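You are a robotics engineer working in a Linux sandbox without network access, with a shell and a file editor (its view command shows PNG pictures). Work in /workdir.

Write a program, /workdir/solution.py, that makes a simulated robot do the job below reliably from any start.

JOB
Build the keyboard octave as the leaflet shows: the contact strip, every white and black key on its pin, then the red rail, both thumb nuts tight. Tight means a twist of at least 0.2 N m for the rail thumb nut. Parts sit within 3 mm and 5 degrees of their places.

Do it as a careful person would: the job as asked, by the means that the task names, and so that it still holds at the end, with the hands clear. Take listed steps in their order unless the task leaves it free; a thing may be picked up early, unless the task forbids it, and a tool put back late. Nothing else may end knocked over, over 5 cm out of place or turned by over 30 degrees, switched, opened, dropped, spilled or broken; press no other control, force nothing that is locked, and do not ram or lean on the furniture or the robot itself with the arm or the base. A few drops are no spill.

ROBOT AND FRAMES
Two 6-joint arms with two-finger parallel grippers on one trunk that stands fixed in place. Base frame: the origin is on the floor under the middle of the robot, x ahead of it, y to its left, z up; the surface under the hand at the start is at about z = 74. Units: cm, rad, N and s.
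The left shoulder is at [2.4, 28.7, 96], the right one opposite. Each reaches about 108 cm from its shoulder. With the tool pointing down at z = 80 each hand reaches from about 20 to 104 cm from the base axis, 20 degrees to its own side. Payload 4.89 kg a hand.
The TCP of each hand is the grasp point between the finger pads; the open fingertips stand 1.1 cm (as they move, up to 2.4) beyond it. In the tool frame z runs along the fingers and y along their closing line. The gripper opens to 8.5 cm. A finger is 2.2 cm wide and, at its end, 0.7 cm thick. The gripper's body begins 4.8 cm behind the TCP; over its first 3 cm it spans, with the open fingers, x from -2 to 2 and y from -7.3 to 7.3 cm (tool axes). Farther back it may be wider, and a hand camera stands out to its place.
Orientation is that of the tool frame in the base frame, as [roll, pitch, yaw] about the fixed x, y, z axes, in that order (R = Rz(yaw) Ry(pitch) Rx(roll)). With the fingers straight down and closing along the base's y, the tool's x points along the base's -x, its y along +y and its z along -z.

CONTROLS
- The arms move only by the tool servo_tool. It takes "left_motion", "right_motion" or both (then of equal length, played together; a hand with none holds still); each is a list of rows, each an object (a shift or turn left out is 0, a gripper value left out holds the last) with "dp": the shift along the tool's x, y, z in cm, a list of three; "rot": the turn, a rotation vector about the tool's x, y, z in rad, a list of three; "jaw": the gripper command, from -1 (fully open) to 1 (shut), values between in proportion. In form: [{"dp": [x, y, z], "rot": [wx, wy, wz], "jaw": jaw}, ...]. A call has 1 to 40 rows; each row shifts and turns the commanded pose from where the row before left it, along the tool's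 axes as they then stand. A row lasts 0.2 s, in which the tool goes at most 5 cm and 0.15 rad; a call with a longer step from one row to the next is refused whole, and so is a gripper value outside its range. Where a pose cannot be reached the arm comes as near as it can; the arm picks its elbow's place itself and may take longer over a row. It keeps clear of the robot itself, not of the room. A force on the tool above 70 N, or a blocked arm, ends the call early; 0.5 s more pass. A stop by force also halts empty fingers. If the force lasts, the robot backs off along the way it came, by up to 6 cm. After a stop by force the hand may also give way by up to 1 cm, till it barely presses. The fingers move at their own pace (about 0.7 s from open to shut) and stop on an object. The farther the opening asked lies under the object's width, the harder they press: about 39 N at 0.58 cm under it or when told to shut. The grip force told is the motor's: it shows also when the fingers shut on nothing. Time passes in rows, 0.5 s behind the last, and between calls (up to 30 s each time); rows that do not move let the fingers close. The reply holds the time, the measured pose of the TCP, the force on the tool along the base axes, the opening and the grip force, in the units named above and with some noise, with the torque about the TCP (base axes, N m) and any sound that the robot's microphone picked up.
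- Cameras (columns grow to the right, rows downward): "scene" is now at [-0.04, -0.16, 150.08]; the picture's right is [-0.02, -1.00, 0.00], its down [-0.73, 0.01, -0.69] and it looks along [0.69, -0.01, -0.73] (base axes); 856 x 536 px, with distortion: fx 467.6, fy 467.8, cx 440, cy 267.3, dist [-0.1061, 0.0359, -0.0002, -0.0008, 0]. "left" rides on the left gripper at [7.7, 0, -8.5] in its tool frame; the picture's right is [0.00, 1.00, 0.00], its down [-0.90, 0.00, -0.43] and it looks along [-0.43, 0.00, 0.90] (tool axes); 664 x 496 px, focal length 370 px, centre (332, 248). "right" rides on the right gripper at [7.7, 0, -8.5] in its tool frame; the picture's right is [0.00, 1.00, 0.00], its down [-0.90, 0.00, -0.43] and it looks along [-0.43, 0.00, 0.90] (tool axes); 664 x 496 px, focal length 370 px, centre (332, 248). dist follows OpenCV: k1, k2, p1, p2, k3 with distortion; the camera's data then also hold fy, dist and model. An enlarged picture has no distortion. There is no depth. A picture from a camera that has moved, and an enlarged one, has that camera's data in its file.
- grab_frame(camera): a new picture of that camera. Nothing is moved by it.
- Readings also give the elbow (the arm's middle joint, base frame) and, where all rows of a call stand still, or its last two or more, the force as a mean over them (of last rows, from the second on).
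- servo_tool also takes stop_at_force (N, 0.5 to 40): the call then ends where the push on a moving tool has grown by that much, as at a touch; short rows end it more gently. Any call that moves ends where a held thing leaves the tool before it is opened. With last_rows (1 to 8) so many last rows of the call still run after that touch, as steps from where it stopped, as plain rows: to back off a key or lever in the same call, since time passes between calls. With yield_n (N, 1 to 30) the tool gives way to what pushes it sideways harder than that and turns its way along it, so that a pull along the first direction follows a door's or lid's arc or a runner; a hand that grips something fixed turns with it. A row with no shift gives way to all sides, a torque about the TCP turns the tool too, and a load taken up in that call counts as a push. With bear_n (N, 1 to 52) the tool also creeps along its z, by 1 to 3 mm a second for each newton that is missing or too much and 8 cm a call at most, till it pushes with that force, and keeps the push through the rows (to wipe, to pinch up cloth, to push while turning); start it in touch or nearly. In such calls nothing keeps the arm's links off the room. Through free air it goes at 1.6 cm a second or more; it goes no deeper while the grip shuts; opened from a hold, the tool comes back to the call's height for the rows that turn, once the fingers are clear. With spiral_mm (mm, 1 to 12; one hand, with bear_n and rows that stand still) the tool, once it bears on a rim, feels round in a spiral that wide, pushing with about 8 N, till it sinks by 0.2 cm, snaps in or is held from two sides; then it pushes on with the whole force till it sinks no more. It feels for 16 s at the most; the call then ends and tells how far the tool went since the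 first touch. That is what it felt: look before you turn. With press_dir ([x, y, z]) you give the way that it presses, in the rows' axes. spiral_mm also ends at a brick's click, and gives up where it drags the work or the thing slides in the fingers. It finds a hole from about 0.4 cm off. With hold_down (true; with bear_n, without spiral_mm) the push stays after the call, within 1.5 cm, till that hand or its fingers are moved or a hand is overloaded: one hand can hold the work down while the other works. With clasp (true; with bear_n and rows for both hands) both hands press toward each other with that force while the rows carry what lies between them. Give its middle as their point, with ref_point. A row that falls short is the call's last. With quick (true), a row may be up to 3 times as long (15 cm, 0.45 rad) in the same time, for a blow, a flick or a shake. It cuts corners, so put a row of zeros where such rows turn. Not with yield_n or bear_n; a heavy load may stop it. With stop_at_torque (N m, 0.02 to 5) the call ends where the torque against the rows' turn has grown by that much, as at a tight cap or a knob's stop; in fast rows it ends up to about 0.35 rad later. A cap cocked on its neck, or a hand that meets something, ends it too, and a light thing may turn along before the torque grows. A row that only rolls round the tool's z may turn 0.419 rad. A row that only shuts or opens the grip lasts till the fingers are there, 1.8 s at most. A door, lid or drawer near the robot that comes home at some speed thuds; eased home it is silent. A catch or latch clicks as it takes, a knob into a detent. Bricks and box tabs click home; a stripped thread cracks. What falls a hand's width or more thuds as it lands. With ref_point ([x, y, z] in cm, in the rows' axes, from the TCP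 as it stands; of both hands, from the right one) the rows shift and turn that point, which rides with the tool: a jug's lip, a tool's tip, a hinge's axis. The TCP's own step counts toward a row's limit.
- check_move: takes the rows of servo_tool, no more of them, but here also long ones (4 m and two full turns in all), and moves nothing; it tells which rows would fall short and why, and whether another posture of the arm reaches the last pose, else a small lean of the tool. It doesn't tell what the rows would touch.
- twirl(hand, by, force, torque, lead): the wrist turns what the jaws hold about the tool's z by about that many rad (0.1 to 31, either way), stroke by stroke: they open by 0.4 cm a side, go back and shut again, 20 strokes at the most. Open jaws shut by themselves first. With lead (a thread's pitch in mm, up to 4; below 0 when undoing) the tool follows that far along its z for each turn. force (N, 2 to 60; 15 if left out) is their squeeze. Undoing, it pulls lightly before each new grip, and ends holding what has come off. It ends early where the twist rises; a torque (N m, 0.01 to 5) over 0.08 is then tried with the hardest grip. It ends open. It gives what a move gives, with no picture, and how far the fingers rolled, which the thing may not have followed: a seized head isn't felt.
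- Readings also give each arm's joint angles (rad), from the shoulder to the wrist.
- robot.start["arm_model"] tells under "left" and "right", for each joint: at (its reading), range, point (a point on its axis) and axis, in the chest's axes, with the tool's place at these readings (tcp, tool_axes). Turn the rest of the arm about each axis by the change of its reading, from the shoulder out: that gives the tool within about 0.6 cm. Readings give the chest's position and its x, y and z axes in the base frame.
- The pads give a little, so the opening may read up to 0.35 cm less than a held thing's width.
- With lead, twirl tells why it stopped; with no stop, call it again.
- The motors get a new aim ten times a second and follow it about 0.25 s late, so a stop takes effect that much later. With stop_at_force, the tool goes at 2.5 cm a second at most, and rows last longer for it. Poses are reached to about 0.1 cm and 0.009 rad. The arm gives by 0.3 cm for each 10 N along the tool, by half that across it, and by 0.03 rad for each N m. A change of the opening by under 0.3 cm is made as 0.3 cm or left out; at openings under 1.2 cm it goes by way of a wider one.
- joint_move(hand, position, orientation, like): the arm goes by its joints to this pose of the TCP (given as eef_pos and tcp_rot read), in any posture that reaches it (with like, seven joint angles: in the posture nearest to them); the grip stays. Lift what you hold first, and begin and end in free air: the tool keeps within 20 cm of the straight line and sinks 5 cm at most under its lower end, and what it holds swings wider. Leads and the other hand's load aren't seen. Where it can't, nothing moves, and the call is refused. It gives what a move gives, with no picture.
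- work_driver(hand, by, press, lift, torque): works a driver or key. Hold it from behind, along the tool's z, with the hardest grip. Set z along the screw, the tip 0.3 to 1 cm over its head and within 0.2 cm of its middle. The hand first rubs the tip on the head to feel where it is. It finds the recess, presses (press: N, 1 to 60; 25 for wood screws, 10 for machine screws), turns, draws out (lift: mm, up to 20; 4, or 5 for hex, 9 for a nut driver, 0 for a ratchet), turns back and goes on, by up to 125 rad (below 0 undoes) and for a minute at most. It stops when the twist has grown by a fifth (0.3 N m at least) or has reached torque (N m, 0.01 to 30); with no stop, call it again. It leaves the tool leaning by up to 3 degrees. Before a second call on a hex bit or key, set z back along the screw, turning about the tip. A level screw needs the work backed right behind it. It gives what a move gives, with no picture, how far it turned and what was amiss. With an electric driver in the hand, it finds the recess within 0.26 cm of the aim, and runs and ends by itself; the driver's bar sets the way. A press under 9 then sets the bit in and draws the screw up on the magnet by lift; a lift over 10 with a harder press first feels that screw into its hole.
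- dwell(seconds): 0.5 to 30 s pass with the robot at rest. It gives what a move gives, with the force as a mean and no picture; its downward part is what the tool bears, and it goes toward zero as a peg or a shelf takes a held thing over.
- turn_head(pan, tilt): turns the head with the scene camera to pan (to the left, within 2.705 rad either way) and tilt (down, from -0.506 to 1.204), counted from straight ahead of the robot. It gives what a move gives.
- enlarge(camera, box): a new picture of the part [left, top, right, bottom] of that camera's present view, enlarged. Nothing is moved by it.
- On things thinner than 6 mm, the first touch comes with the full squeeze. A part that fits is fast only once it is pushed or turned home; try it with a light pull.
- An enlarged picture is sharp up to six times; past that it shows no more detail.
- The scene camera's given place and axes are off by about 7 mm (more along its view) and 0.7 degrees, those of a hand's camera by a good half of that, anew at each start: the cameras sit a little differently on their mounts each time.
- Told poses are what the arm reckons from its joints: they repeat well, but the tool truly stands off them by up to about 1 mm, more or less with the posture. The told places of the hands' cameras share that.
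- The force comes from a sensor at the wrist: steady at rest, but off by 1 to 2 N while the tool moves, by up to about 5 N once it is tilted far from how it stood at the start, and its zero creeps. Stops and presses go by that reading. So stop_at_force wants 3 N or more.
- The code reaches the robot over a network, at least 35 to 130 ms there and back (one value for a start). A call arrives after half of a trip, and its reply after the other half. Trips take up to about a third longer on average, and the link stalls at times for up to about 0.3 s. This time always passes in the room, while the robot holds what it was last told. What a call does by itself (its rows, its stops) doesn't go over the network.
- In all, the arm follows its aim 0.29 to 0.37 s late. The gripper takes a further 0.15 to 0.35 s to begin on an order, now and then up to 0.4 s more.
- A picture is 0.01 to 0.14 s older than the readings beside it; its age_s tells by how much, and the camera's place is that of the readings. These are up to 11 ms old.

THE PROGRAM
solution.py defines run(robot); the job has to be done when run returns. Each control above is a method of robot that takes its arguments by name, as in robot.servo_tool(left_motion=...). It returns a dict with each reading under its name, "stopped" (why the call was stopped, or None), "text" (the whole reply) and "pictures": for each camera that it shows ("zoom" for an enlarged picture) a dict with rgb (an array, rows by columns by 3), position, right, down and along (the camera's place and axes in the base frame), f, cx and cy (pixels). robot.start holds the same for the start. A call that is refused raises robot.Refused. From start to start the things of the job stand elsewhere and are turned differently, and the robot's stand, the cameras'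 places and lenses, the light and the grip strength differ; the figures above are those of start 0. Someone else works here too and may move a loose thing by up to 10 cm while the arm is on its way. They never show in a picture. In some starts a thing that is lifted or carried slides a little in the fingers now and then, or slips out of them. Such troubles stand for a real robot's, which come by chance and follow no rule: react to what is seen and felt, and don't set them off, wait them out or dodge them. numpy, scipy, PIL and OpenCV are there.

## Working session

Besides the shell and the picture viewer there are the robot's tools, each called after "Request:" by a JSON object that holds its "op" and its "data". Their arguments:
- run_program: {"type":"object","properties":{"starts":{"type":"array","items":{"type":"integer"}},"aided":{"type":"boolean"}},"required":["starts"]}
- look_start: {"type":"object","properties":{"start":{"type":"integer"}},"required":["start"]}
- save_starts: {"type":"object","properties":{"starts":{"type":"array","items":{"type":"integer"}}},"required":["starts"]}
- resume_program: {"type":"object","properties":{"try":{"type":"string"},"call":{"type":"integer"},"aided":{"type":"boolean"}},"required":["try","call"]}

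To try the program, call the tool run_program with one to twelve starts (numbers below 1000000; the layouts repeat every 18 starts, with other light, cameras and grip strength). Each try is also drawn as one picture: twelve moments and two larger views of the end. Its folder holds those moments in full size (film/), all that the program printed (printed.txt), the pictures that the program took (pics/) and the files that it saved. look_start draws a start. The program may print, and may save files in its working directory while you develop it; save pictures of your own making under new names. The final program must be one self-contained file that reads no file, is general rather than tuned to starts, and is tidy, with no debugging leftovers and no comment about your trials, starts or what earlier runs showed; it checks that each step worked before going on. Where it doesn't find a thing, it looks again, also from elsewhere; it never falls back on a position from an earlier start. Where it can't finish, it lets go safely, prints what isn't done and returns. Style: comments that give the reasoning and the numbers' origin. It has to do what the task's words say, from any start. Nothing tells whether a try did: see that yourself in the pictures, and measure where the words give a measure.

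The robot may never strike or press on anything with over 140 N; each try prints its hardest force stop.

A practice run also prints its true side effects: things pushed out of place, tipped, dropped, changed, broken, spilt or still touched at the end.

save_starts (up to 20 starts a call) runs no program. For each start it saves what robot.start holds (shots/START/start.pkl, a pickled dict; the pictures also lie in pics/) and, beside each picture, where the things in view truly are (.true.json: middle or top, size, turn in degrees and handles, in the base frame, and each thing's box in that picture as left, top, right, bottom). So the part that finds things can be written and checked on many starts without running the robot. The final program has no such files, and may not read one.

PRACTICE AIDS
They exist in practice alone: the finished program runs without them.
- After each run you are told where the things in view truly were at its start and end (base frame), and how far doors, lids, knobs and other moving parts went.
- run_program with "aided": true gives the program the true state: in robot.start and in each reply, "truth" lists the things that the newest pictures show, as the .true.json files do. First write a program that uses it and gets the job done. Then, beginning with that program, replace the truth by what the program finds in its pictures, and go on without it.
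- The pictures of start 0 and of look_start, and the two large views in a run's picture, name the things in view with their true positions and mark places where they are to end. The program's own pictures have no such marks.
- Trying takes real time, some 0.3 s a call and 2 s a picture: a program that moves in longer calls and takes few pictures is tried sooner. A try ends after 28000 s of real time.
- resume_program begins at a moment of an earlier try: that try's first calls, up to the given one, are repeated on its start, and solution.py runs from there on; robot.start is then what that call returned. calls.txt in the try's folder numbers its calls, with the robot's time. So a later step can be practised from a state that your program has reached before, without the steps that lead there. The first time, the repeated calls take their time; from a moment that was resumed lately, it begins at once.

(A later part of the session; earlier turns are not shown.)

View /workdir/pics/m.png

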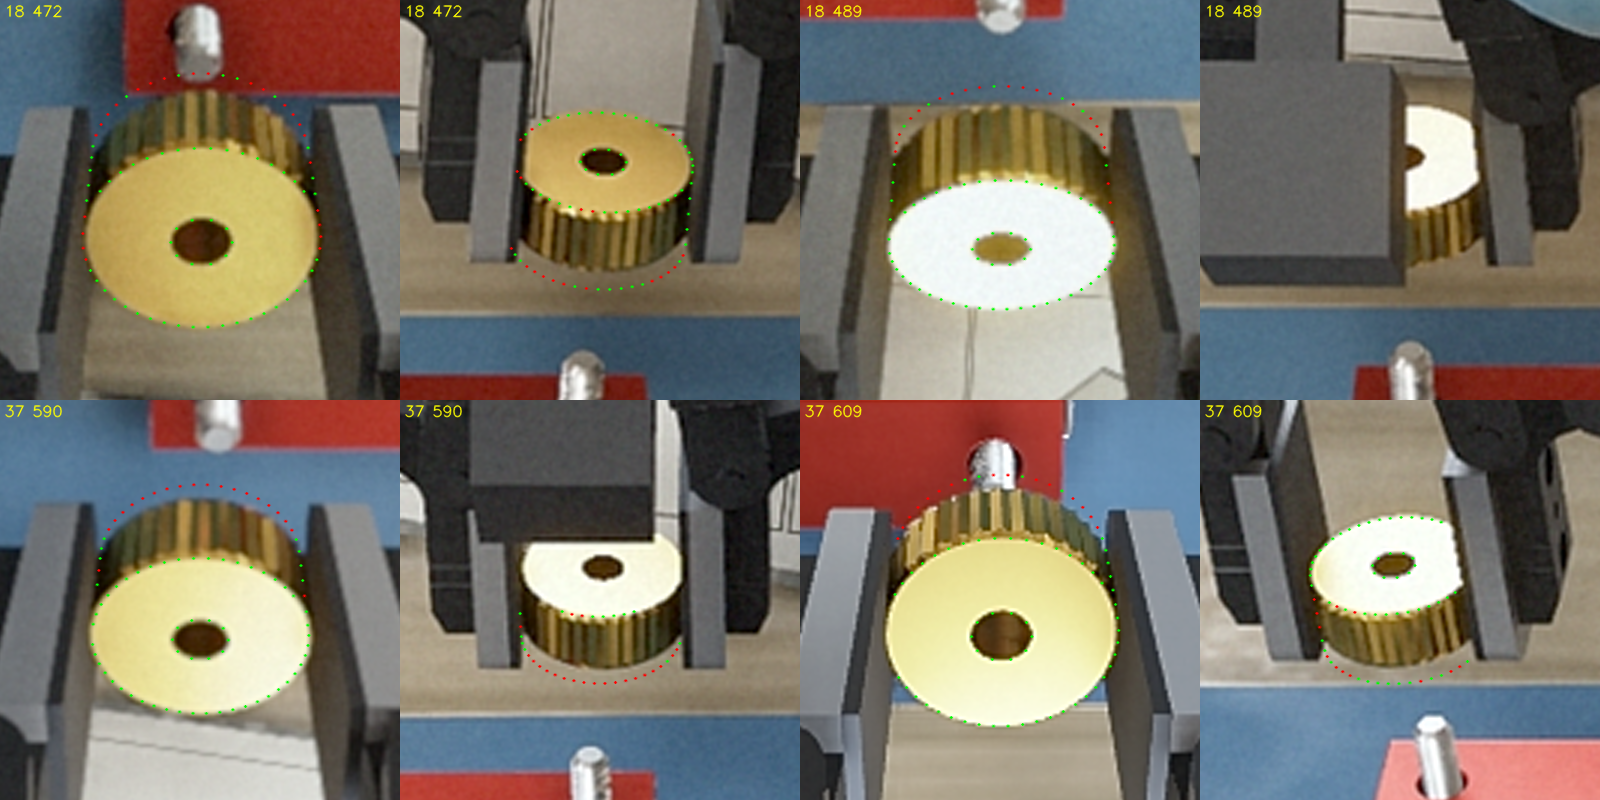

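View /workdir/pics/a.png

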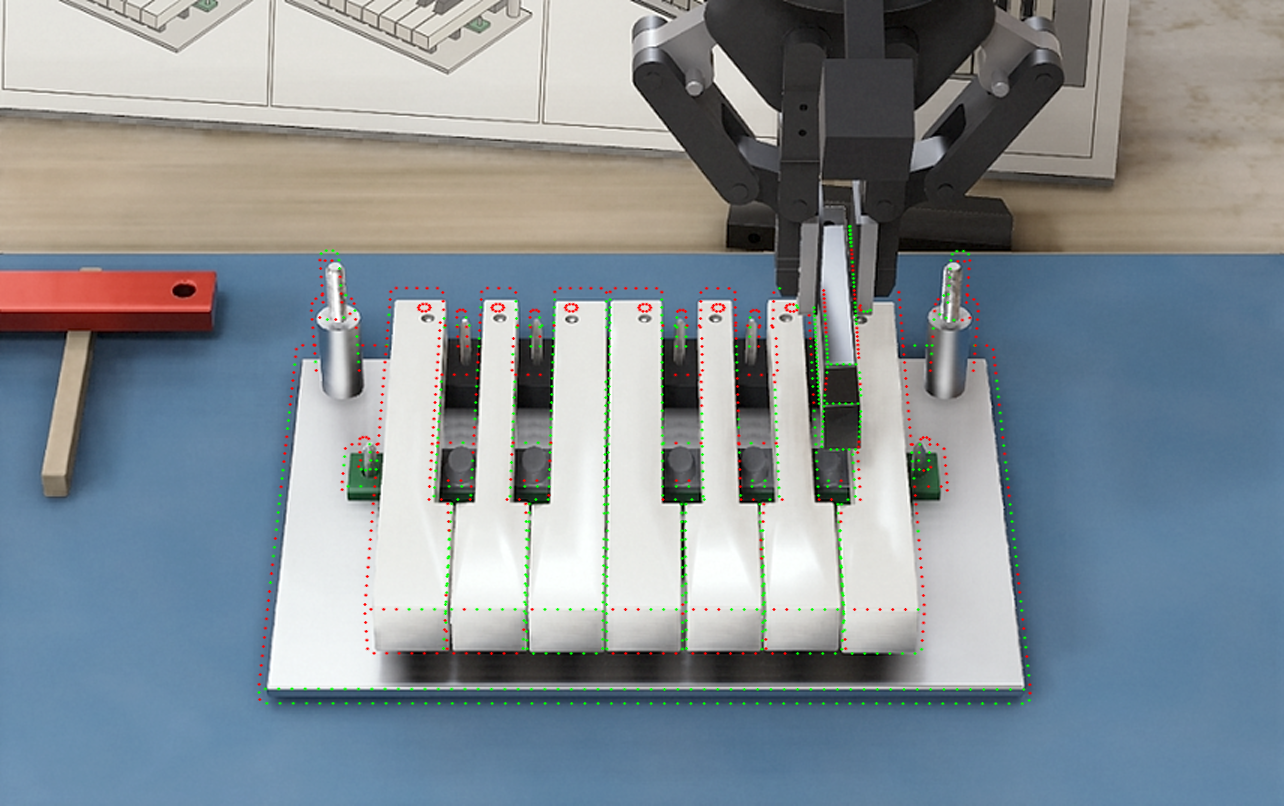

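```bash
cd /workdir; f(){ sed 's/stopped stopped in row/STOP row/; s/the force on the tool changed by as much as was asked; the commanded pose now lies on the row.s line, as far along as the tool got/force/; s/; the commanded pose[^[]*//'; }; for s in 18 41; do echo == $s; awk '/screw left/{f=1} /screw right/{exit} f' runs/016_start$s/trace.txt | f | tail -16 | cut -c1-100; done; echo; echo == 14; grep -v "state saved\|  load\|stopped" runs/016_start14/trace.txt | awk '/insert black key F/{f=1} f' | cut -c1-200 | head -48
```

```text
== 18
[634 1120]   twist 0.179 open 2.40 [3.2, -1.1, 2.9]
[636 1122]   twist 0.159 open 2.40 [3.7, -1.0, 1.5]
[638 1125]   twist 0.000 open 3.60 [0.0, -0.1, 0.3]
[642 1134]    STOP row 3 (left hand): the torque grew by the amount asked[87.4, 9.05, 82.06] [-0.5, 
[645 1137]   twist -0.000 open 3.64 [0.2, 0.1, 0.4]
[648 1141]   twist -0.011 open 2.56 [-0.9, -1.2, 3.8]
[650 1143]   twist -0.040 open 2.52 [0.4, -0.6, 3.4]
[652 1145]   twist -0.160 open 2.48 [-0.2, -1.2, 3.1]
[654 1147]   twist 0.050 open 2.40 [-3.5, -0.2, 4.6]
[656 1149]   twist 0.220 open 2.40 [1.4, 0.0, 2.2]
[658 1151]   twist 0.250 open 2.44 [-2.4, 2.1, 1.4]
[660 1153]   twist 0.311 open 2.44 [-4.0, 0.3, 2.1]
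[662 1156]   twist -0.000 open 3.60 [0.4, 0.0, 0.6]
[665 1163]    STOP row 14 (left hand): force [87.5, 8.98, 83.12] [0.2, 0.1, 1.1]
[666 1164]   pressed 0.05
[666 1164] state saved; filled 16
== 41
[724 1208]    STOP row 5 (left hand): the torque grew by the amount asked[92.47, 18.87, 81.9] [-2.3,
[727 1212]   twist -0.030 open 3.64 [-0.2, -1.6, -0.6]
[730 1216]   twist 0.080 open 2.56 [-0.8, -1.5, -3.3]
[732 1218]   twist 0.139 open 2.56 [0.3, -4.8, -6.2]
[734 1220]   twist 0.011 open 2.52 [-0.6, -5.3, -7.2]
[736 1222]   twist -0.127 open 2.45 [-2.8, -5.2, -7.3]
[738 1224]   twist 0.037 open 2.39 [-2.1, -5.2, -9.2]
[740 1225]   twist 0.079 open 2.39 [-1.4, -5.3, -9.1]
[742 1228]   twist 0.023 open 2.39 [-1.0, -4.6, -9.5]
[744 1230]   twist 0.089 open 2.39 [-1.3, -4.5, -8.6]
[746 1232]   twist 0.169 open 2.45 [0.7, -1.2, -7.0]
[748 1233]   twist 0.476 open 2.45 [4.7, 1.5, -7.6]
[750 1238]   twist -0.031 open 3.60 [0.0, -1.9, -0.5]
[753 1244]    STOP row 14 (left hand): force [92.44, 18.92, 83.2] [-0.1, -1.6, 0.5]
[754 1245]   pressed 0.20
[754 1245] state saved; filled 16

== 14
[403 742] insert black key F sharp [ 2.45 -1.18  1.  ]
[415 764]   pressed 0.12
[417 768] take black key0 [103.15  -9.01  74.51] h83 r90 p0 r x-1.3 z3.72 lean-0.00 fl0 sl0.00 pl0.60 w7.55
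[421 783]   took: refit [-0.01 -0.   -0.07  0.04 -0.42 -0.02] open 7.24 off [ 0.22  0.08 -0.04  0.01 -0.02 -0.32] true loose black  [103.3, -9.3, 74.6] yaw118.0 tilt91
[422 784] recover
[427 793]   chassis [85.94 -0.94]
[427 793] survey black key
[431 801] inspect black key [103.06  -9.1 ] -> [('black key0 [103.52 -10.67  74.48] h79 r90 p-0', 'true loose black  [103.7, -10.8, 74.6] yaw143.0 tilt90')]
[431 801]  missing [0, 0, 0, 0, 0] mat [83.92 -0.98 74.98]
[433 809] take black key0 [103.52 -10.67  74.48] h79 r90 p-0 r x-1.3 z3.72 lean-0.00 fl0 sl0.00 pl0.60 w7.55
[437 823]   took: refit [ 0.01 -0.    0.06  0.02  0.75  0.02] open 7.17 off [ 0.19 -0.   -0.17 -0.19  0.25 -0.35] true loose black  [103.6, -10.9, 74.6] yaw122.0 tilt91
[438 824] recover
[443 833]   chassis [85.94 -0.94]
[443 833] survey black key
[447 840] inspect black key [103.57 -10.76] -> [('black key0 [103.84 -11.38  74.48] h74 r90 p-0', 'true loose black  [103.8, -11.5, 74.6] yaw137.0 tilt90')]
[447 840]  missing [0, 0, 0, 0, 0] mat [83.92 -0.98 74.98]
[449 847] take black key0 [103.05 -29.39  76.1 ] h156 r0 p8 r x0.6 z2.60 lean-0.45 fl0 sl0.00 pl0.60 w1.10
[453 860]   took: refit [-0.07 -0.11 -0.    0.02 -0.    0.2 ] open 1.08 off [ 0.02 -0.01  0.04  0.29 -0.11  0.06] true loose black  [103.2, -29.4, 76.2] yaw65.0 tilt9
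[454 861] put_down right
[458 874] survey black key
[462 878] inspect black key [ 73.88 -15.03] -> [('black key0 [ 73.77 -14.85  76.43] h-1 r0 p0', 'true loose black  [73.9, -14.9, 76.5] yaw-91.0 tilt0')]
[462 878]  missing [0, 0, 0, 0, 0] mat [83.92 -0.98 74.98]
[462 878] take black key0 [ 73.77 -14.85  76.43] h-1 r0 p0 l x-0.0 z2.15 lean0.00 fl0 sl0.00 pl0.60 w1.10
[467 893]   took: refit [ 0.01 -0.06 -0.    0.01  0.04 -0.12] open 1.08 off [ 0.02  0.09 -0.04  0.05 -0.16 -0.15] true loose black  [73.9, -14.9, 76.6] yaw-91.0 tilt1
[468 895] insert black key C sharp [2.45 5.89 1.  ]
[487 922]   pressed 0.04
[489 926] recover
[492 930]   chassis [85.99 -1.02]
[492 930] survey black key
[496 938] inspect black key [103.84 -11.38] -> [('black key0 [103.87 -11.39  74.48] h74 r90 p-0', 'true loose black  [103.8, -11.5, 74.6] yaw137.0 tilt90')]
[496 938]  missing [0, 0, 0, 0, 0] mat [83.92 -0.98 74.98]
[498 945] recover
[501 949]   chassis [85.99 -1.02]
[501 949] survey black key
[505 957] inspect black key [103.87 -11.39] -> [('black key0 [103.84 -11.37  74.48] h74 r90 p0', 'true loose black  [103.8, -11.5, 74.6] yaw137.0 tilt90')]
[505 957]  missing [0, 0, 0, 0, 0] mat [83.92 -0.98 74.98]
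[507 963] recover
[510 969]   chassis [85.99 -1.02]
[510 969] survey black key
[514 977] inspect black key [103.84 -11.37] -> [('black key0 [103.85 -11.38  74.48] h74 r90 p0', 'true loose black  [103.8, -11.5, 74.6] yaw137.0 tilt90')]
[514 977]  missing [0, 0, 0, 0, 0] mat [83.92 -0.98 74.98]
[516 983] recover
[519 988]   chassis [85.99 -1.02]
[519 988] survey black key
[523 995] inspect black key [103.85 -11.38] -> [('black key0 [103.79 -11.41  74.48] h74 r90 p0', 'true loose black  [103.8, -11.5, 74.6] yaw137.0 tilt90')]
[523 995]  missing [0, 0, 0, 0, 0] mat [83.92 -0.98 74.98]
[525 1002] take black key0 [103.79 -11.41  74.48] h74 r90 p0 r x-1.3 z3.48 lean-0.00 fl0 sl0.00 pl0.60 w7.55
[529 1016]   took: refit [ 0.02 -0.   -0.03  0.06 -0.05  0.02] open 7.35 off [ 0.19 -0.03 -0.05  0.17  0.11 -0.43] true loose black  [103.9, -11.6, 74.7] yaw66.0 tilt90
```

```bash
cd /workdir; echo == 3; grep -B3 -A6 "in the way" runs/016_start3/trace.txt | cut -c1-250; grep -v "state saved\|  load\|stopped\|pressed\|insert" runs/016_start3/trace.txt | awk '/take black/{f=1} f' | cut -c1-200 | head -44 | tail -30; grep "load" runs/016_start3/trace.txt | sed 's/.*ch \[/[/' | cut -c1-22 | tr '\n' ' '
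```

```text
== 3
[178 340] state saved; filled 5
[178 340] take white key0 [ 72.09 -23.87  75.96] h2 r0 p0 r x1.0 z1.05 lean0.00 fl0 sl0.00 pl0.60 w1.66
[182 351]    stopped stopped in row 15 (right hand): the force on the tool changed by as much as was asked; the commanded pose now lies on the row's line, as far along as the tool got [73.08, -23.58, 79.23] [0.2, 0.1, 1.6]
[182 351]   ! take something is in the way of a white key
[182 351]   took: refit [-0.03 -0.04  0.01 -0.   -0.03 -0.  ] open 2.88 off [-0.03  0.01 -0.72  0.09 -0.14 -0.23] true right notche [77.6, -20.6, 76.0] yaw-88.0 tilt0
[182 351] recover
[188 359]   chassis [81.02  4.04]
[188 359] state saved; filled 5
[188 359] survey white key
[192 366] inspect white key [ 72.06 -23.91] -> []
[376 721] take black key0 [ 98.37 -22.52  74.56] h-97 r-90 p0 r x-1.3 z3.37 lean0.00 fl0 sl0.00 pl0.60 w7.55
[380 761]   took: refit [-0.03  0.01 -0.08 -0.08 -0.28  0.  ] open 7.19 off [-0.05  0.03 -0.07  0.01 -0.08 -0.26] true loose black  [98.2, -22.3, 74.6] yaw-30.0 tilt90
[381 763] put_down right
[385 773] survey black key
[389 779] inspect black key [ 69.04 -11.85] -> [('black key0 [ 68.99 -11.97  75.58] h4 r-90 p-0', 'true loose black  [68.9, -12.1, 75.7] yaw16.0 tilt90')]
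[389 779]  missing [0, 0, 0, 0, 0] mat [79.05  4.08 75.03]
[391 784] turn_over r x-1.6 z1.45 lean0.00 fl0 sl0.00 pl0.60 w2.90 | l x4.0 z1.05 lean0.00 fl0 sl0.00 pl0.60 w1.10 [ 73.07 -15.92  79.53]
[391 784] take black key0 [ 68.99 -11.97  75.58] h4 r-90 p-0 r x-1.6 z1.45 lean0.00 fl0 sl0.00 pl0.60 w2.90
[395 822]   took: refit [ 0.06  0.   -0.   -0.03 -0.12  0.04] open 2.88 off [-0.04  0.04 -0.08 -0.23  0.07 -0.19] true loose black  [68.9, -12.0, 75.7] yaw-97.0 tilt90
[397 826] take black key0 [ 73.08 -14.97  80.61] h-0 r-45 p0 l x4.0 z1.05 lean0.00 fl0 sl0.00 pl0.60 w1.10
[401 835]   took: refit [-0.25  0.15 -0.   -0.02  0.   -0.42] open 1.12 off [-0.06 -0.04 -0.01 -0.23  0.04 -0.3 ] true loose black  [72.9, -14.9, 80.5] yaw-90.0 tilt45
[403 838] put_down left
[408 852] survey black key
[413 862] inspect black key [ 69.02 -17.94] -> [('black key0 [ 69.1  -17.8   76.48] h0 r0 p-0', 'true loose black  [69.0, -17.9, 76.5] yaw-90.0 tilt0')]
[413 862]  missing [0, 0, 0, 0, 0] mat [79.05  4.08 75.03]
[413 862] take black key0 [ 69.1  -17.8   76.48] h0 r0 p-0 r x-1.6 z2.15 lean0.00 fl0 sl0.00 pl0.60 w1.10
[417 871]   took: refit [ 0.02  0.02  0.   -0.03 -0.06  0.1 ] open 1.08 off [-0.05 -0.04 -0.01 -0.01 -0.34 -0.37] true loose black  [69.0, -17.9, 76.6] yaw-90.0 tilt2
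[439 902] recover
[442 935]   chassis [79.77  4.33]
[442 935] survey black key
[446 942] inspect black key [81.49 -2.71] -> [('black key0 [81.17 -2.91 78.08] h-9 r-105 p10', 'true loose black  [81.6, -1.8, 78.1] yaw-95.0 tilt0')]
[446 942]  missing [0, 0, 0, 0, 0] mat [79.05  4.08 75.03]
[448 948] recover
[451 980]   chassis [79.77  4.33]
[451 980] survey black key
[455 989] inspect black key [81.17 -2.91] -> [('black key0 [81.56 -2.67 77.6 ] h-5 r-105 p0', 'true loose black  [81.6, -1.8, 78.1] yaw-95.0 tilt0')]
[455 989]  missing [0, 0, 0, 0, 0] mat [79.05  4.08 75.03]
[457 995] recover
[460 1027]   chassis [79.77  4.33]
[460 1027] survey black key
[80.99  4.08] -0.1 ope [81.    4.03] -0.1 ope [81.11  4.11] 0.0 open [81.1  4.1] 0.0 open 1 [81.02  4.04] 0.0 open [80.99  4.04] -0.0 ope [81.09  4.07] 0.1 open [81.1   4.08] 0.1 open [81.02  4.03] -0.0 ope [81.02  4.04] -0.0 ope [81.09  4.07] -0.0 ope [81.09  4.08] -0.0 ope [81.05  4.03] -0.1 ope [81.04  4.06] -0.1 ope [81.02  4.04] -0.1 ope [81.01  3.98] -0.1 ope [81.12  4.11] 0.1 open [81.14  4.09] 0.0 open [81.09  4.12] -0.0 ope [81.12  4.1 ] 0.0 open [81.1   4.13] -0.1 ope [81.11  4.13] -0.1 ope [81.09  4.12] -0.1 ope [81.09  4.1 ] -0.1 ope [81.13  4.12] -0.1 ope [81.11  4.13] -0.2 ope [79.74  4.35] -5.0 ope [79.75  4.32] -4.9 ope [79.75  4.33] -4.9 ope [79.77  4.33] -4.9 ope 
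```

```bash
cd /workdir; ls; wc -l src/*; cat src/00_head.py src/10_geom.py src/20_shapes.py
```

```text
dev
pics
runs
shots
solution.py
src
src_bak1
src_old
start0
    9 src/00_head.py
   81 src/10_geom.py
  160 src/20_shapes.py
  134 src/30_arm.py
  177 src/40_vision.py
  250 src/45_find.py
  121 src/50_bench.py
  209 src/55_grips.py
  465 src/60_job.py
 1606 total
"""Build the keyboard octave: contact strip, white keys, black keys, rail, thumb nuts.

The head camera finds the chassis, on which both hand cameras are then calibrated.
Every loose part is identified from two close views, looked at once more before
it is gripped, measured in the fingers, lowered onto its pins by touch and pressed
home. A key that lies on its side is passed from hand to hand; one that lies
awkwardly is first laid on the mat. The nuts are tightened by the wrist's torque.
"""

import itertools
from contextlib import suppress
from dataclasses import dataclass
from functools import lru_cache

import cv2
import numpy as np
from numpy.linalg import inv, norm
from scipy.optimize import least_squares
from scipy.spatial import ConvexHull, KDTree
from scipy.spatial.transform import Rotation


class Trouble(Exception):
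    """A step did not work out; the caller looks again or gives up."""


# ----------------------------------------------------------------------------
# Poses are 4 x 4 matrices; lengths are in cm and angles in rad.
# ----------------------------------------------------------------------------

def rigid(shift=(0, 0, 0), turn=(0, 0, 0)):
    pose = np.eye(4)
    pose[:3, :3] = cv2.Rodrigues(np.array(turn, float))[0]
    pose[:3, 3] = shift
    return pose


def rot_x(angle):
    return rigid(turn=(angle, 0, 0))


def rot_y(angle):
    return rigid(turn=(0, angle, 0))


def rot_z(angle):
    return rigid(turn=(0, 0, angle))


def raised(pose, height):
    return rigid((0, 0, height)) @ pose


def backed_off(pose, distance):
    return pose @ rigid((0, 0, -distance))


def carry(pose, points):
    return np.asarray(points) @ pose[:3, :3].T + pose[:3, 3]


def rotvec(pose):
    return Rotation.from_matrix(pose[:3, :3]).as_rotvec()


def shifted(pose, change):
    """The pose after a shift and a turn (six numbers) in its own axes."""
    return pose @ rigid(change[:3], change[3:])


def difference(pose, other):
    """Shift and turn from one pose to another, in the axes of the first."""
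    change = inv(pose) @ other
    return np.r_[change[:3, 3], rotvec(change)]


def heading(pose):
    return np.arctan2(pose[1, 0], pose[0, 0])


def wrap(angle):
    return (angle + np.pi) % (2 * np.pi) - np.pi


def unit(vector):
    return vector / np.maximum(norm(vector, axis=-1, keepdims=True), 1e-9)


DOWN = rot_y(np.pi)     # fingers down, closing along y, camera on the robot's side


# ----------------------------------------------------------------------------
# Shapes. One model of each thing serves for fitting it to pictures, for
# telling what it hides, and for keeping clear of it.
# ----------------------------------------------------------------------------

def box(x, y, z):
    return np.array(list(itertools.product(x, y, z)), float)


def circle(x, y, z, radius, sides=16):
    angle = np.arange(sides) * 2 * np.pi / sides
    return np.c_[x + radius * np.cos(angle), y + radius * np.sin(angle), np.full(sides, z)]


def peg(x, y, heights, radius, sides=8):
    return np.vstack([circle(x, y, z, radius, sides) for z in heights])


class Shape:
    """A union of convex solids, each given by its corners. Marks are outlines
    of holes on a level face, as (corners, +1 on top or -1 beneath)."""

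    def __init__(self, solids, marks=(), spacing=0.3, glossy=False):
        self.solids, self.marks, self.glossy = solids, marks, glossy
        planes, edges = [], []
        for corners in solids:
            hull = ConvexHull(corners)
            faces = np.unique(hull.equations.round(6) + 0.0, axis=0)
            planes.append(faces)
            on = abs(corners @ faces[:, :3].T + faces[:, 3]) < 1e-3
            for a, b in itertools.combinations(range(len(faces)), 2):
                ends = corners[on[:, a] & on[:, b]]
                if len(ends) == 2:
                    edges.append((*ends, faces[a, :3], faces[b, :3]))
        for ring, side in marks:
            face = np.array([0, 0, side])
            edges += [(a, b, face, face) for a, b in zip(ring, np.roll(ring, 1, 0))]
        self.planes = np.vstack(planes)
        self.first = np.cumsum([0] + [len(p) for p in planes[:-1]])
        rows = []
        for a, b, face, other in edges:
            count = int(np.ceil(norm(b - a) / spacing))
            rows += [np.r_[a + (b - a) * (i + 0.5) / count, (b - a) / count, face, other] for i in range(count)]
        points, steps, faces, others = np.split(np.array(rows), 4, axis=1)
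        # Where another solid covers one of its two faces, an edge is only a seam.
        self.is_mark = (faces == others).all(1)
        real = self.is_mark | ((self.gap(points + 0.02 * faces - 0.005 * others) > 0)
                               & (self.gap(points + 0.02 * others - 0.005 * faces) > 0))
        self.points, self.steps, self.faces, self.others, self.is_mark = (
            a[real] for a in (points, steps, faces, others, self.is_mark))
        self.corners = np.vstack(solids)
        self.hull = np.r_[self.corners, self.points]
        self.middle = (self.corners.min(0) + self.corners.max(0)) / 2
        self.radius = norm(self.corners - self.middle, axis=1).max()

    def gap(self, points):
        """About how far each point lies outside the shape (inside: below zero)."""
        beyond = self.planes[:, :3] @ points.T + self.planes[:, 3:]
        return np.maximum.reduceat(beyond, self.first).min(0)

    def hides(self, points, eye):
        """Whether the line from each point to the eye passes through the shape."""
        start = self.planes[:, :3] @ points.T + self.planes[:, 3:] + 0.02
        rate = (self.planes[:, :3] @ eye + self.planes[:, 3])[:, None] + 0.02 - start
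        crossing = -start / np.where(abs(rate) < 1e-9, 1e-9, rate)
        enters = np.maximum.reduceat(np.where(rate <= -1e-9, crossing, 0).clip(0), self.first)
        leaves = np.minimum.reduceat(np.where(rate > -1e-9, crossing, 1).clip(None, 1), self.first)
        return (enters < leaves).any(0)


@dataclass(eq=False)
class Body:
    shape: Shape
    pose: np.ndarray

    @property
    def middle(self):
        return carry(self.pose, self.shape.middle)

    def gap(self, other):
        """The least distance between two bodies, to within the spacing of their edge points."""
        mine, theirs = carry(self.pose, self.shape.corners), carry(other.pose, other.shape.corners)
        apart = np.maximum(mine.min(0) - theirs.max(0), theirs.min(0) - mine.max(0)).max()
        if apart > 3:
            return apart
        return min(one.shape.gap(carry(inv(one.pose) @ two.pose, two.shape.hull)).min()
                   for one, two in ((self, other), (other, self)))


def clear(bodies, obstacles, margin):
    return all(body.gap(obstacle) > margin for obstacle in obstacles for body in bodies)


# All sizes below were measured in the hand cameras' pictures. A part's frame
# lies in the middle of its underside, with x along it, toward a key's hole.

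def through_hole(x, top, radius):
    return [(circle(x, 0, top, radius, 10), 1), (circle(x, 0, 0, radius, 10), -1)]


def white_key(right, left):
    """A head and a tail, which is notched to 0.545 from the middle."""
    return Shape([box((-7.5, -2.7), (-1.115, 1.115), (0, 1.8)), box((-2.7, 7.5), (-right, left), (0, 1.8))],
                 through_hole(6.5, 1.8, 0.2), spacing=0.2)


RIGHT_NOTCHED, LEFT_NOTCHED = white_key(0.545, 1.115), white_key(1.115, 0.545)
TWICE_NOTCHED = white_key(0.545, 0.545)
BLACK_KEY = Shape([np.r_[box((-5.05, 2.5), (-0.55, 0.55), (0, 1.8)), box((-4.55, 2.5), (-0.46, 0.46), [2.9])],
                   box((2.5, 5.05), (-0.55, 0.55), (0, 1.8))], through_hole(4.05, 1.8, 0.21), 0.2, glossy=True)
STRIP = Shape([box((-9.5, 9.5), (-1, 1), (0, 0.3)), box((-7.95, 7.95), (-0.9, 0.9), (0.3, 0.45))],
              through_hole(-8.8, 0.3, 0.25) + through_hole(8.8, 0.3, 0.25))
RAIL = Shape([box((-11, 11), (-1.1, 1.1), (0, 0.9))], through_hole(-10, 0.9, 0.35) + through_hole(10, 0.9, 0.35))
NUT = Shape([peg(0, 0, (0, 1.3), 1.26, 24)], through_hole(0, 1.3, 0.34))

# The chassis' frame lies in the middle of its plate's top, with x toward the pins and y
# toward the low notes. An octave is 16.5 cm wide, and the pins stand half a white key apart.
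PLATE_THICKNESS, PIN_X, PIN_PITCH, STUD_Y = 0.6, 6.5, 16.5 / 14, 10.0
CHASSIS = Shape(
    [box((-8, 8), (-11.45, 11.45), (-PLATE_THICKNESS, 0)),
     box((5.3, 7.8), (-8.3, 8.3), (0, 1.0)),                        # bar that carries the pins
     box((-2.2, -1.4), (-8.3, 8.3), (0, 1.0))]                      # bar that the keys rest on
    + [box((-6.39, -5.45), (y - 0.79, y + 0.79), (0, 2.44)) for y in np.arange(-6, 7, 2) * PIN_PITCH]
    + [peg(PIN_X, k * PIN_PITCH, (1.0, 2.6), 0.15) for k in range(-6, 7) if k != 1]
    + [solid for side in (-1, 1) for solid in (
        peg(1.7, 8.8 * side, (0, 1.35), 0.16),                      # pin for the strip
        peg(PIN_X, STUD_Y * side, (0, 2.85), 0.7, 16),
        peg(PIN_X, STUD_Y * side, (2.85, 4.9), 0.3))], spacing=0.4)

FULL_OPEN = 8.5
# The hand camera's nominal place in the tool frame (columns: right, down, along).
CAMERA = rigid((7.7, 0, -8.5), (0, -np.radians(25.5), 0)) @ rot_z(np.pi / 2)


def tip_reach(opening):
    """How far the fingertips stand beyond the TCP. They swing on links 5.7 cm
    long, from 1.1 cm when open to 2.4 cm when nearly shut."""
    return np.sqrt(5.7 ** 2 - (opening / 2 - 0.6) ** 2) - 3.3


@lru_cache(maxsize=None)
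def hand_shape(opening, with_camera):
    """Pads, pad carriers, finger links, body and camera in the tool frame."""
    inner, tip = opening / 2, tip_reach(opening)
    sections = [(1.1, [(inner, tip), (inner + 0.7, tip), (inner + 0.7, tip - 3.75), (inner, tip - 3.75)]),
                (1.1, [(inner + 0.5, tip - 0.63), (inner + 1.15, tip - 0.63), (inner + 1.4, tip - 1.15),
                       (inner + 1.5, tip - 3.75), (inner + 0.5, tip - 3.75)]),
                (1.4, [(inner + 1.4, tip - 3.4), (inner + 3.1, tip - 4.7), (max(6.3, inner + 3.1), -5.8),
                       (6.5, -8.5), (2, -8.5)]),
                (2.0, [(inner, tip - 3.9), (inner + 1.4, tip - 3.9), (2.2, -8.5), (0.6, -8.5)])]
    solids = [np.array([(x, side * y, z) for y, z in outline for x in (-half, half)])
              for half, outline in sections for side in (-1, 1)]
    camera = carry(CAMERA, box((-3, 3), (-2.2, 2.2), (-3.5, 0.3)))
    return Shape(solids + [peg(0, 0, (-26, -7.8), 4.8)] + [camera] * with_camera, spacing=0.6)


def hand_at(pose, opening, with_camera=True):
    return Body(hand_shape(round(float(np.clip(opening, 0, FULL_OPEN)), 1), with_camera), pose)
```

```bash
cd /workdir; cat src/30_arm.py src/40_vision.py
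```

```text
# ----------------------------------------------------------------------------
# Arms
# ----------------------------------------------------------------------------

def jaw_order(opening):
    return float(np.clip(1 - 2 * opening / FULL_OPEN, -1, 1))


class Arm:
    """One arm: its reach, its moves and the true place of its camera."""

    def __init__(self, robot, name):
        self.robot, self.name = robot, name
        self.side = 1 if name == "left" else -1
        self.mount = Body(None, np.eye(4))      # the true camera frame within the told one
        self.load, self.held = None, None       # the part in the fingers, and its pose in the tool frame
        self.home = rigid((43, 47 * self.side, 100)) @ DOWN     # out of the head's and the other arm's way
        self.note(robot.start)
        model = robot.start["arm_model"][name]
        point, axis = np.array(model["point"]), np.array(model["axis"])
        flat = lambda a, b: norm(np.cross(point[b] - point[a], axis[1]))
        self.shoulder = point[0] + robot.start["chest position"]
        self.stretch = flat(1, 3) + flat(3, 4)              # upper arm plus forearm
        self.offset = (point[5] - point[0]) @ axis[1]       # wrist beside the arm's plane
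        self.wrist_link = abs((point[6] - point[5]) @ axis[5])
        wrist = point[5] + axis[5] * ((point[6] - point[5]) @ axis[5])
        self.hand_link = norm(model["tcp"] - wrist)

    def note(self, reply):
        self.reply = reply
        self.pose = rigid(reply[self.name + "_eef_pos"],
                          Rotation.from_euler("xyz", reply[self.name + "_tcp_rot"]).as_rotvec())
        self.opening = reply[self.name + "_grip_width"]
        if self.load:
            self.load.pose = self.pose @ self.held
        return reply

    def bodies(self, pose, opening):
        """The hand at a pose, and what it holds."""
        return [hand_at(pose, opening)] + ([Body(self.load.shape, pose @ self.held)] if self.load else [])

    def look(self):
        picture = self.robot.grab_frame(camera=self.name)["pictures"][self.name]
        # The opening of a firm grip reads a little less than it is.
        return View(picture, self.mount, [hand_at(self.pose, self.opening + 0.05, with_camera=False)])

    def posture(self, pose):
        """Closed-form wrist geometry for a tool pose: the spare reach, the
        last joint's angle, and the two wrist points."""
        wrist = pose[:3, 3] - self.hand_link * pose[:3, 2]
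        out = wrist - self.shoulder
        span = max(np.hypot(out[0], out[1]), abs(self.offset) + 1)
        pan = np.arctan2(out[1], out[0]) - np.arcsin(self.offset / span)
        across = np.array([-np.sin(pan), np.cos(pan), 0])
        link = unit(np.cross(pose[:3, 2], across))
        forearm_end = wrist - self.wrist_link * link
        spare = self.stretch - norm(np.cross(forearm_end - self.shoulder, across))
        roll = np.arctan2(link @ pose[:3, 1], -link @ pose[:3, 0])
        return spare, roll, wrist, forearm_end

    def reaches(self, *poses, spare=0.8):
        """The elbow keeps a little bend and the last joint stays 0.07 rad off its stop."""
        return all(s > spare and abs(roll) < 2.98 for s, roll, _, _ in map(self.posture, poses))

    def radial(self, point):
        """The horizontal direction from the shoulder to a point, as an angle."""
        return np.arctan2(point[1] - self.shoulder[1], point[0] - self.shoulder[0])

    def path(self, start, goal, step, turn):
        """Poses along a straight line. The roll about the tool's z is taken
        the way round that does not run into the last joint's stop."""
        roll = self.posture(goal)[1] - self.posture(start)[1]
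        swing = rotvec(goal @ rot_z(-roll) @ inv(start))
        shift = goal[:3, 3] - start[:3, 3]
        angle = norm(swing + roll * unit(start[:3, 2] + goal[:3, 2]))
        count = max(1, int(np.ceil(max(norm(shift) / step, angle / turn))))
        poses = []
        for part in np.arange(1, count + 1) / count:
            pose = rigid(turn=swing * part) @ start @ rot_z(roll * part)
            pose[:3, 3] = start[:3, 3] + shift * part
            poses.append(pose)
        return poses

    def route(self, goals, step, turn):
        """Poses through the goals, with a still row at each so as not to cut the corner."""
        poses = []
        for goal in goals:
            if not poses or not np.allclose(goal, poses[-1]):
                poses += poses[-1:] + self.path(poses[-1] if poses else self.pose, goal, step, turn)
        return poses

    def play(self, poses, opening=None, rest=0, **options):
        """Send the poses as rows; True if a call was stopped early."""
        rows, last = [], self.pose
        for pose in poses:
            change = difference(last, pose)
            rows.append({"dp": change[:3].tolist(), "rot": change[3:].tolist()})
            last = pose
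        rows += [{"dp": [0, 0, 0]} for _ in range(rest)]
        if opening is not None:
            rows[0]["jaw"] = jaw_order(opening)
        for first in range(0, len(rows), 40):
            try:
                self.note(self.robot.servo_tool(**{self.name + "_motion": rows[first:first + 40]}, **options))
            except self.robot.Refused as refusal:
                raise Trouble(f"a move was refused: {refusal}") from refusal
            if self.reply["stopped"]:
                return True
        return False

    def move(self, *goals, opening=None, step=4.5, turn=0.14, rest=1):
        """Go through the goals in free air."""
        stopped = self.play(self.route(goals, step, turn), opening, rest)
        if stopped or norm(self.pose[:3, 3] - goals[-1][:3, 3]) > 1.0:
            raise Trouble(f"the {self.name} arm did not arrive: {self.reply['stopped']}")

    def feel(self, *goals, force, step):
        """Go through the goals until something is touched; True if it was. A stop comes
        about a row late, and each mm of that adds 3 N: so the step sets how gentle it is."""
        return self.play(self.route(goals, step, 0.05), stop_at_force=force)

    def set_jaws(self, opening):
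        self.note(self.robot.servo_tool(**{self.name + "_motion": [{"jaw": jaw_order(opening)}]}))

    def viewpoints(self, target, distance, yaw, aside=0.0, lean=0.0):
        """Tool poses in reach that show the target 11 degrees above the picture's middle, clear
        of the fingers, and by the angle aside to its right; the least outward lean comes first."""
        radial = self.radial(target)
        ray = carry(CAMERA, distance * unit(np.array([np.tan(aside), -0.2, 1])))
        for outward in np.arange(lean, 0.8, 0.05):
            pose = rot_z(radial) @ rot_y(-outward) @ rot_z(yaw - radial) @ DOWN
            pose[:3, 3] = target - carry(pose, ray)
            if self.reaches(pose):
                yield pose

# ----------------------------------------------------------------------------
# Vision. Colour templates propose where parts lie; their shapes are then fitted
# to the edges in one or more pictures, which gives poses to about half a mm.
# ----------------------------------------------------------------------------

USUAL_MAT = (4.4, 4.7, 4.9)     # the mat's log colour at the cameras' usual exposure
FAINT, STRONG = 0.035, 0.2      # contrast per pixel: just above the grain, and a plain edge


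class View:
    """A picture without distortion, and the hands that may stand in its way.
    The camera's mount is a Body, so that a fit can correct it like any other."""

    def __init__(self, picture, mount, hands=()):
        axes = np.column_stack([picture["right"], picture["down"], picture["along"]])
        self.told = rigid(picture["position"], Rotation.from_matrix(axes).as_rotvec())
        self.mount, self.hands = mount, list(hands)
        self.focal = picture["f"]
        self.centre = np.array([picture["cx"], picture["cy"]]) - 0.5    # pixel middles are whole numbers
        self.size = np.array(picture["rgb"].shape[1::-1])
        # In logarithms a contrast is the same in any light; the 25 keeps the grain of dark areas down.
        self.image = np.log(cv2.GaussianBlur(picture["rgb"].astype(np.float32), (0, 0), 0.7) + 25)
        # Colours are counted from the blue mat's, which takes out exposure and colour cast.
        sample = self.image[::4, ::4].reshape(-1, 3)
        mat = sample[(sample[:, 2] - sample[:, 0] > 0.25) & (sample[:, 2] > sample[:, 1] + 0.05)]
        self.image -= np.median(mat, 0) if len(mat) > 200 else np.float32(USUAL_MAT)

    @property
    def pose(self):
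        return self.told @ self.mount.pose

    def project(self, points):
        seen = carry(inv(self.pose), points)
        return seen[..., :2] / np.maximum(seen[..., 2:], 0.1) * self.focal + self.centre

    def colours(self, pixels):
        pixels = pixels.astype(np.float32)
        return cv2.remap(self.image, pixels[..., 0], pixels[..., 1], cv2.INTER_LINEAR,
                         borderMode=cv2.BORDER_REPLICATE)

    def sees(self, points, bodies=()):
        pixels = self.project(points)
        seen = ((pixels > 3) & (pixels < self.size - 4)).all(1)
        for body in [*self.hands, *bodies]:
            back = inv(body.pose)
            local, eye = carry(back, points[seen]), carry(back, self.pose[:3, 3])
            # Only lines that pass through the body's bounding sphere need the exact test.
            near = norm(np.cross(unit(local - eye), body.shape.middle - eye), axis=1) < body.shape.radius
            if near.any():
                seen[np.flatnonzero(seen)[near]] = ~body.shape.hides(local[near], eye)
        return seen


class Outline:
    """The edges of a body that a view shows."""

    def __init__(self, view, body, others=()):
        self.view, self.body, shape = view, body, body.shape
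        toward = carry(inv(body.pose), view.pose[:3, 3]) - shape.points
        front, other_front = (toward * shape.faces).sum(1) > 0, (toward * shape.others).sum(1) > 0
        rim = front != other_front
        flattest = 0.95 if shape.glossy else 0.6    # cosine of the least bend that shows
        crease = front & other_front & (shape.is_mark | ((shape.faces * shape.others).sum(1) < flattest))
        chosen = np.flatnonzero(rim | crease)
        chosen = chosen[view.sees(carry(body.pose, shape.points[chosen]), [body, *others])]
        # The two edges of a face seen edge-on cannot be told apart. Of a matt
        # face the rim shows; a glossy one mirrors what is beyond, so its crease does.
        pixels, shows = view.project(carry(body.pose, shape.points[chosen])), (crease if shape.glossy else rim)[chosen]
        chosen = chosen[shows | (KDTree(pixels[shows]).query(pixels)[0] > 3.5)]
        self.points, self.steps = shape.points[chosen], shape.steps[chosen]
        self.outward = (shape.faces + shape.others)[chosen]
        self.is_rim, self.is_mark = rim[chosen], shape.is_mark[chosen]

    def measure(self, reach):
        """The contrast across each edge point, in half pixels out to the reach
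        on both sides, and how the point shifts with the body's and the camera's pose."""
        view, pose = self.view, self.body.pose
        self.pixels = view.project(carry(pose, self.points))
        along = view.project(carry(pose, self.points + self.steps)) - self.pixels
        self.length, along = norm(along, axis=1), unit(along)
        across = along[:, ::-1] * [1, -1]
        outward = view.project(carry(pose, self.points + 0.1 * self.outward)) - self.pixels
        across *= np.where((across * outward).sum(1) < 0, -1, 1)[:, None]
        line = self.pixels[:, None] + np.arange(-reach - 1, reach + 1.1, 0.5)[:, None] * across[:, None]
        width = np.minimum(self.length / 3, 1.5)[:, None, None] * along[:, None]
        self.profile = sum(view.colours(line + k * width) for k in (-1, 0, 1)) / 3
        self.contrast = norm(self.profile[:, 2:] - self.profile[:, :-2], axis=2)

        relative = inv(view.pose) @ pose
        seen = carry(relative, self.points)
        slope = np.c_[across, -(across * seen[:, :2]).sum(1) / seen[:, 2]] * view.focal / seen[:, 2:]
        own = slope @ relative[:3, :3]
        self.by_body = np.c_[own, np.cross(self.points, own)]
        self.by_mount = -np.c_[slope, np.cross(seen, slope)]
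        return self

    def offsets(self, reach):
        """Pixels from each edge point to the best edge near it, and that edge's weight."""
        contrast, plain = self.measure(reach).contrast[:, 1:-1], np.exp(self.profile)
        # The logarithm would pull a blurred edge toward its dark side, so it is located in plain brightness.
        slope = norm(plain[:, 2:] - plain[:, :-2], axis=2)
        before, here, after = slope[:, :-2], slope[:, 1:-1], slope[:, 2:]
        distance = np.arange(-reach, reach + 0.1, 0.5)
        merit = ((here >= before) & (here > after) & (contrast > FAINT)) * np.minimum(contrast, STRONG)
        best = np.arange(len(here)), (merit * np.exp(-0.5 * (distance / (0.6 * reach)) ** 2)).argmax(1)
        bend = np.minimum(before[best] - 2 * here[best] + after[best], -1e-6)
        offset = distance[best[1]] + 0.25 * np.clip((before[best] - after[best]) / bend, -1, 1)
        return offset, merit[best] / STRONG * np.minimum(self.length / 3, 1)


def outlines(views, bodies, others=()):
    found = [Outline(view, body, [b for b in [*bodies, *others] if b is not body])
             for view in views for body in bodies]
    return [outline for outline in found if len(outline.points)]


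def fit(views, slack, others=(), reaches=(6, 4, 3, 2, 2)):
    """Shift bodies (and camera mounts) until their edges lie on the pictures'.
    slack maps each to the uncertainty of its present pose: 3 shifts, 3 turns."""
    column = {body: slice(6 * i, 6 * i + 6) for i, body in enumerate(slack)}
    expected = {body: body.pose for body in slack}
    stiffness = np.concatenate(list(slack.values())) ** -2.0
    for turn, reach in enumerate(reaches):
        if turn % 3 == 0:
            lines = outlines(views, [body for body in slack if body.shape], others)
        if not lines:
            return
        slopes, offsets, weights = [], [], []
        for line in lines:
            offset, weight = line.offsets(reach)
            slope = np.zeros((len(offset), len(stiffness)))
            for body, by_it in ((line.body, line.by_body), (line.view.mount, line.by_mount)):
                if body in column:
                    slope[:, column[body]] = by_it
            slopes.append(slope), offsets.append(offset), weights.append(weight)
        slope, offset, weight = map(np.concatenate, (slopes, offsets, weights))
        drift = np.concatenate([difference(expected[body], body.pose) for body in slack])
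        change = np.zeros(len(stiffness))
        for _ in range(5):      # reweighted least squares: stray edges count ever less
            weighted = slope.T * weight / (1 + ((slope @ change - offset) / (0.3 * reach)) ** 2)
            change = np.linalg.solve(weighted @ slope + np.diag(stiffness), weighted @ offset - stiffness * drift)
        for body in slack:
            body.pose = shifted(body.pose, change[column[body]])


def snap(views, body, motions, others=(), likeness=None):
    """Give the body the one of these small motions (rows of shift and turn in its
    own axes) that puts most of its outline on edges and its own colour inside."""
    total = np.zeros(len(motions))
    for line in outlines(views, [body], others):
        shifts = line.measure(1).by_body @ motions.T
        reach = int(np.clip(abs(shifts).max(), 2, 70))
        contrast = np.minimum(line.measure(reach).contrast, STRONG)
        # An edge counts from up to three pixels away, ever less, so that none falls between two motions.
        gain = np.max([cv2.dilate(contrast, np.ones((1, 2 * k + 1))) * (1 - k / 8) for k in range(1, 7)], 0)
        gain *= np.where(line.is_rim | line.is_mark, 1, 0.4)[:, None]
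        if likeness:
            gain += 0.005 * line.is_rim[:, None] * np.cumsum(likeness(line.profile[:, 1:-1]) - 0.5, axis=1)
        index = np.clip(np.rint(2 * (shifts + reach)).astype(int) + 1, 0, gain.shape[1] - 1)
        total += line.length @ np.take_along_axis(gain, index, 1)
    body.pose = shifted(body.pose, motions[total.argmax()])


def level_motions(pose, along, across, turn):
    """A grid of level shifts and turns about the vertical, in the pose's axes."""
    up = pose[2, :3]
    side = unit(np.cross(up, [1, 0, 0]))
    grid = box(*(np.linspace(-span, span, n) for span, n in ((along, 13), (across, 15), (turn, 13))))
    return np.c_[grid[:, :2] @ [np.cross(side, up), side], grid[:, 2:] * up]



def looseness(pose, shift, rise, turn, tilt):
    """Uncertainties along and about the level and the vertical, in a pose's own axes."""
    upright = abs(pose[2, :3]) > 0.7
    return np.r_[np.where(upright, rise, shift), np.where(upright, turn, tilt)]
```

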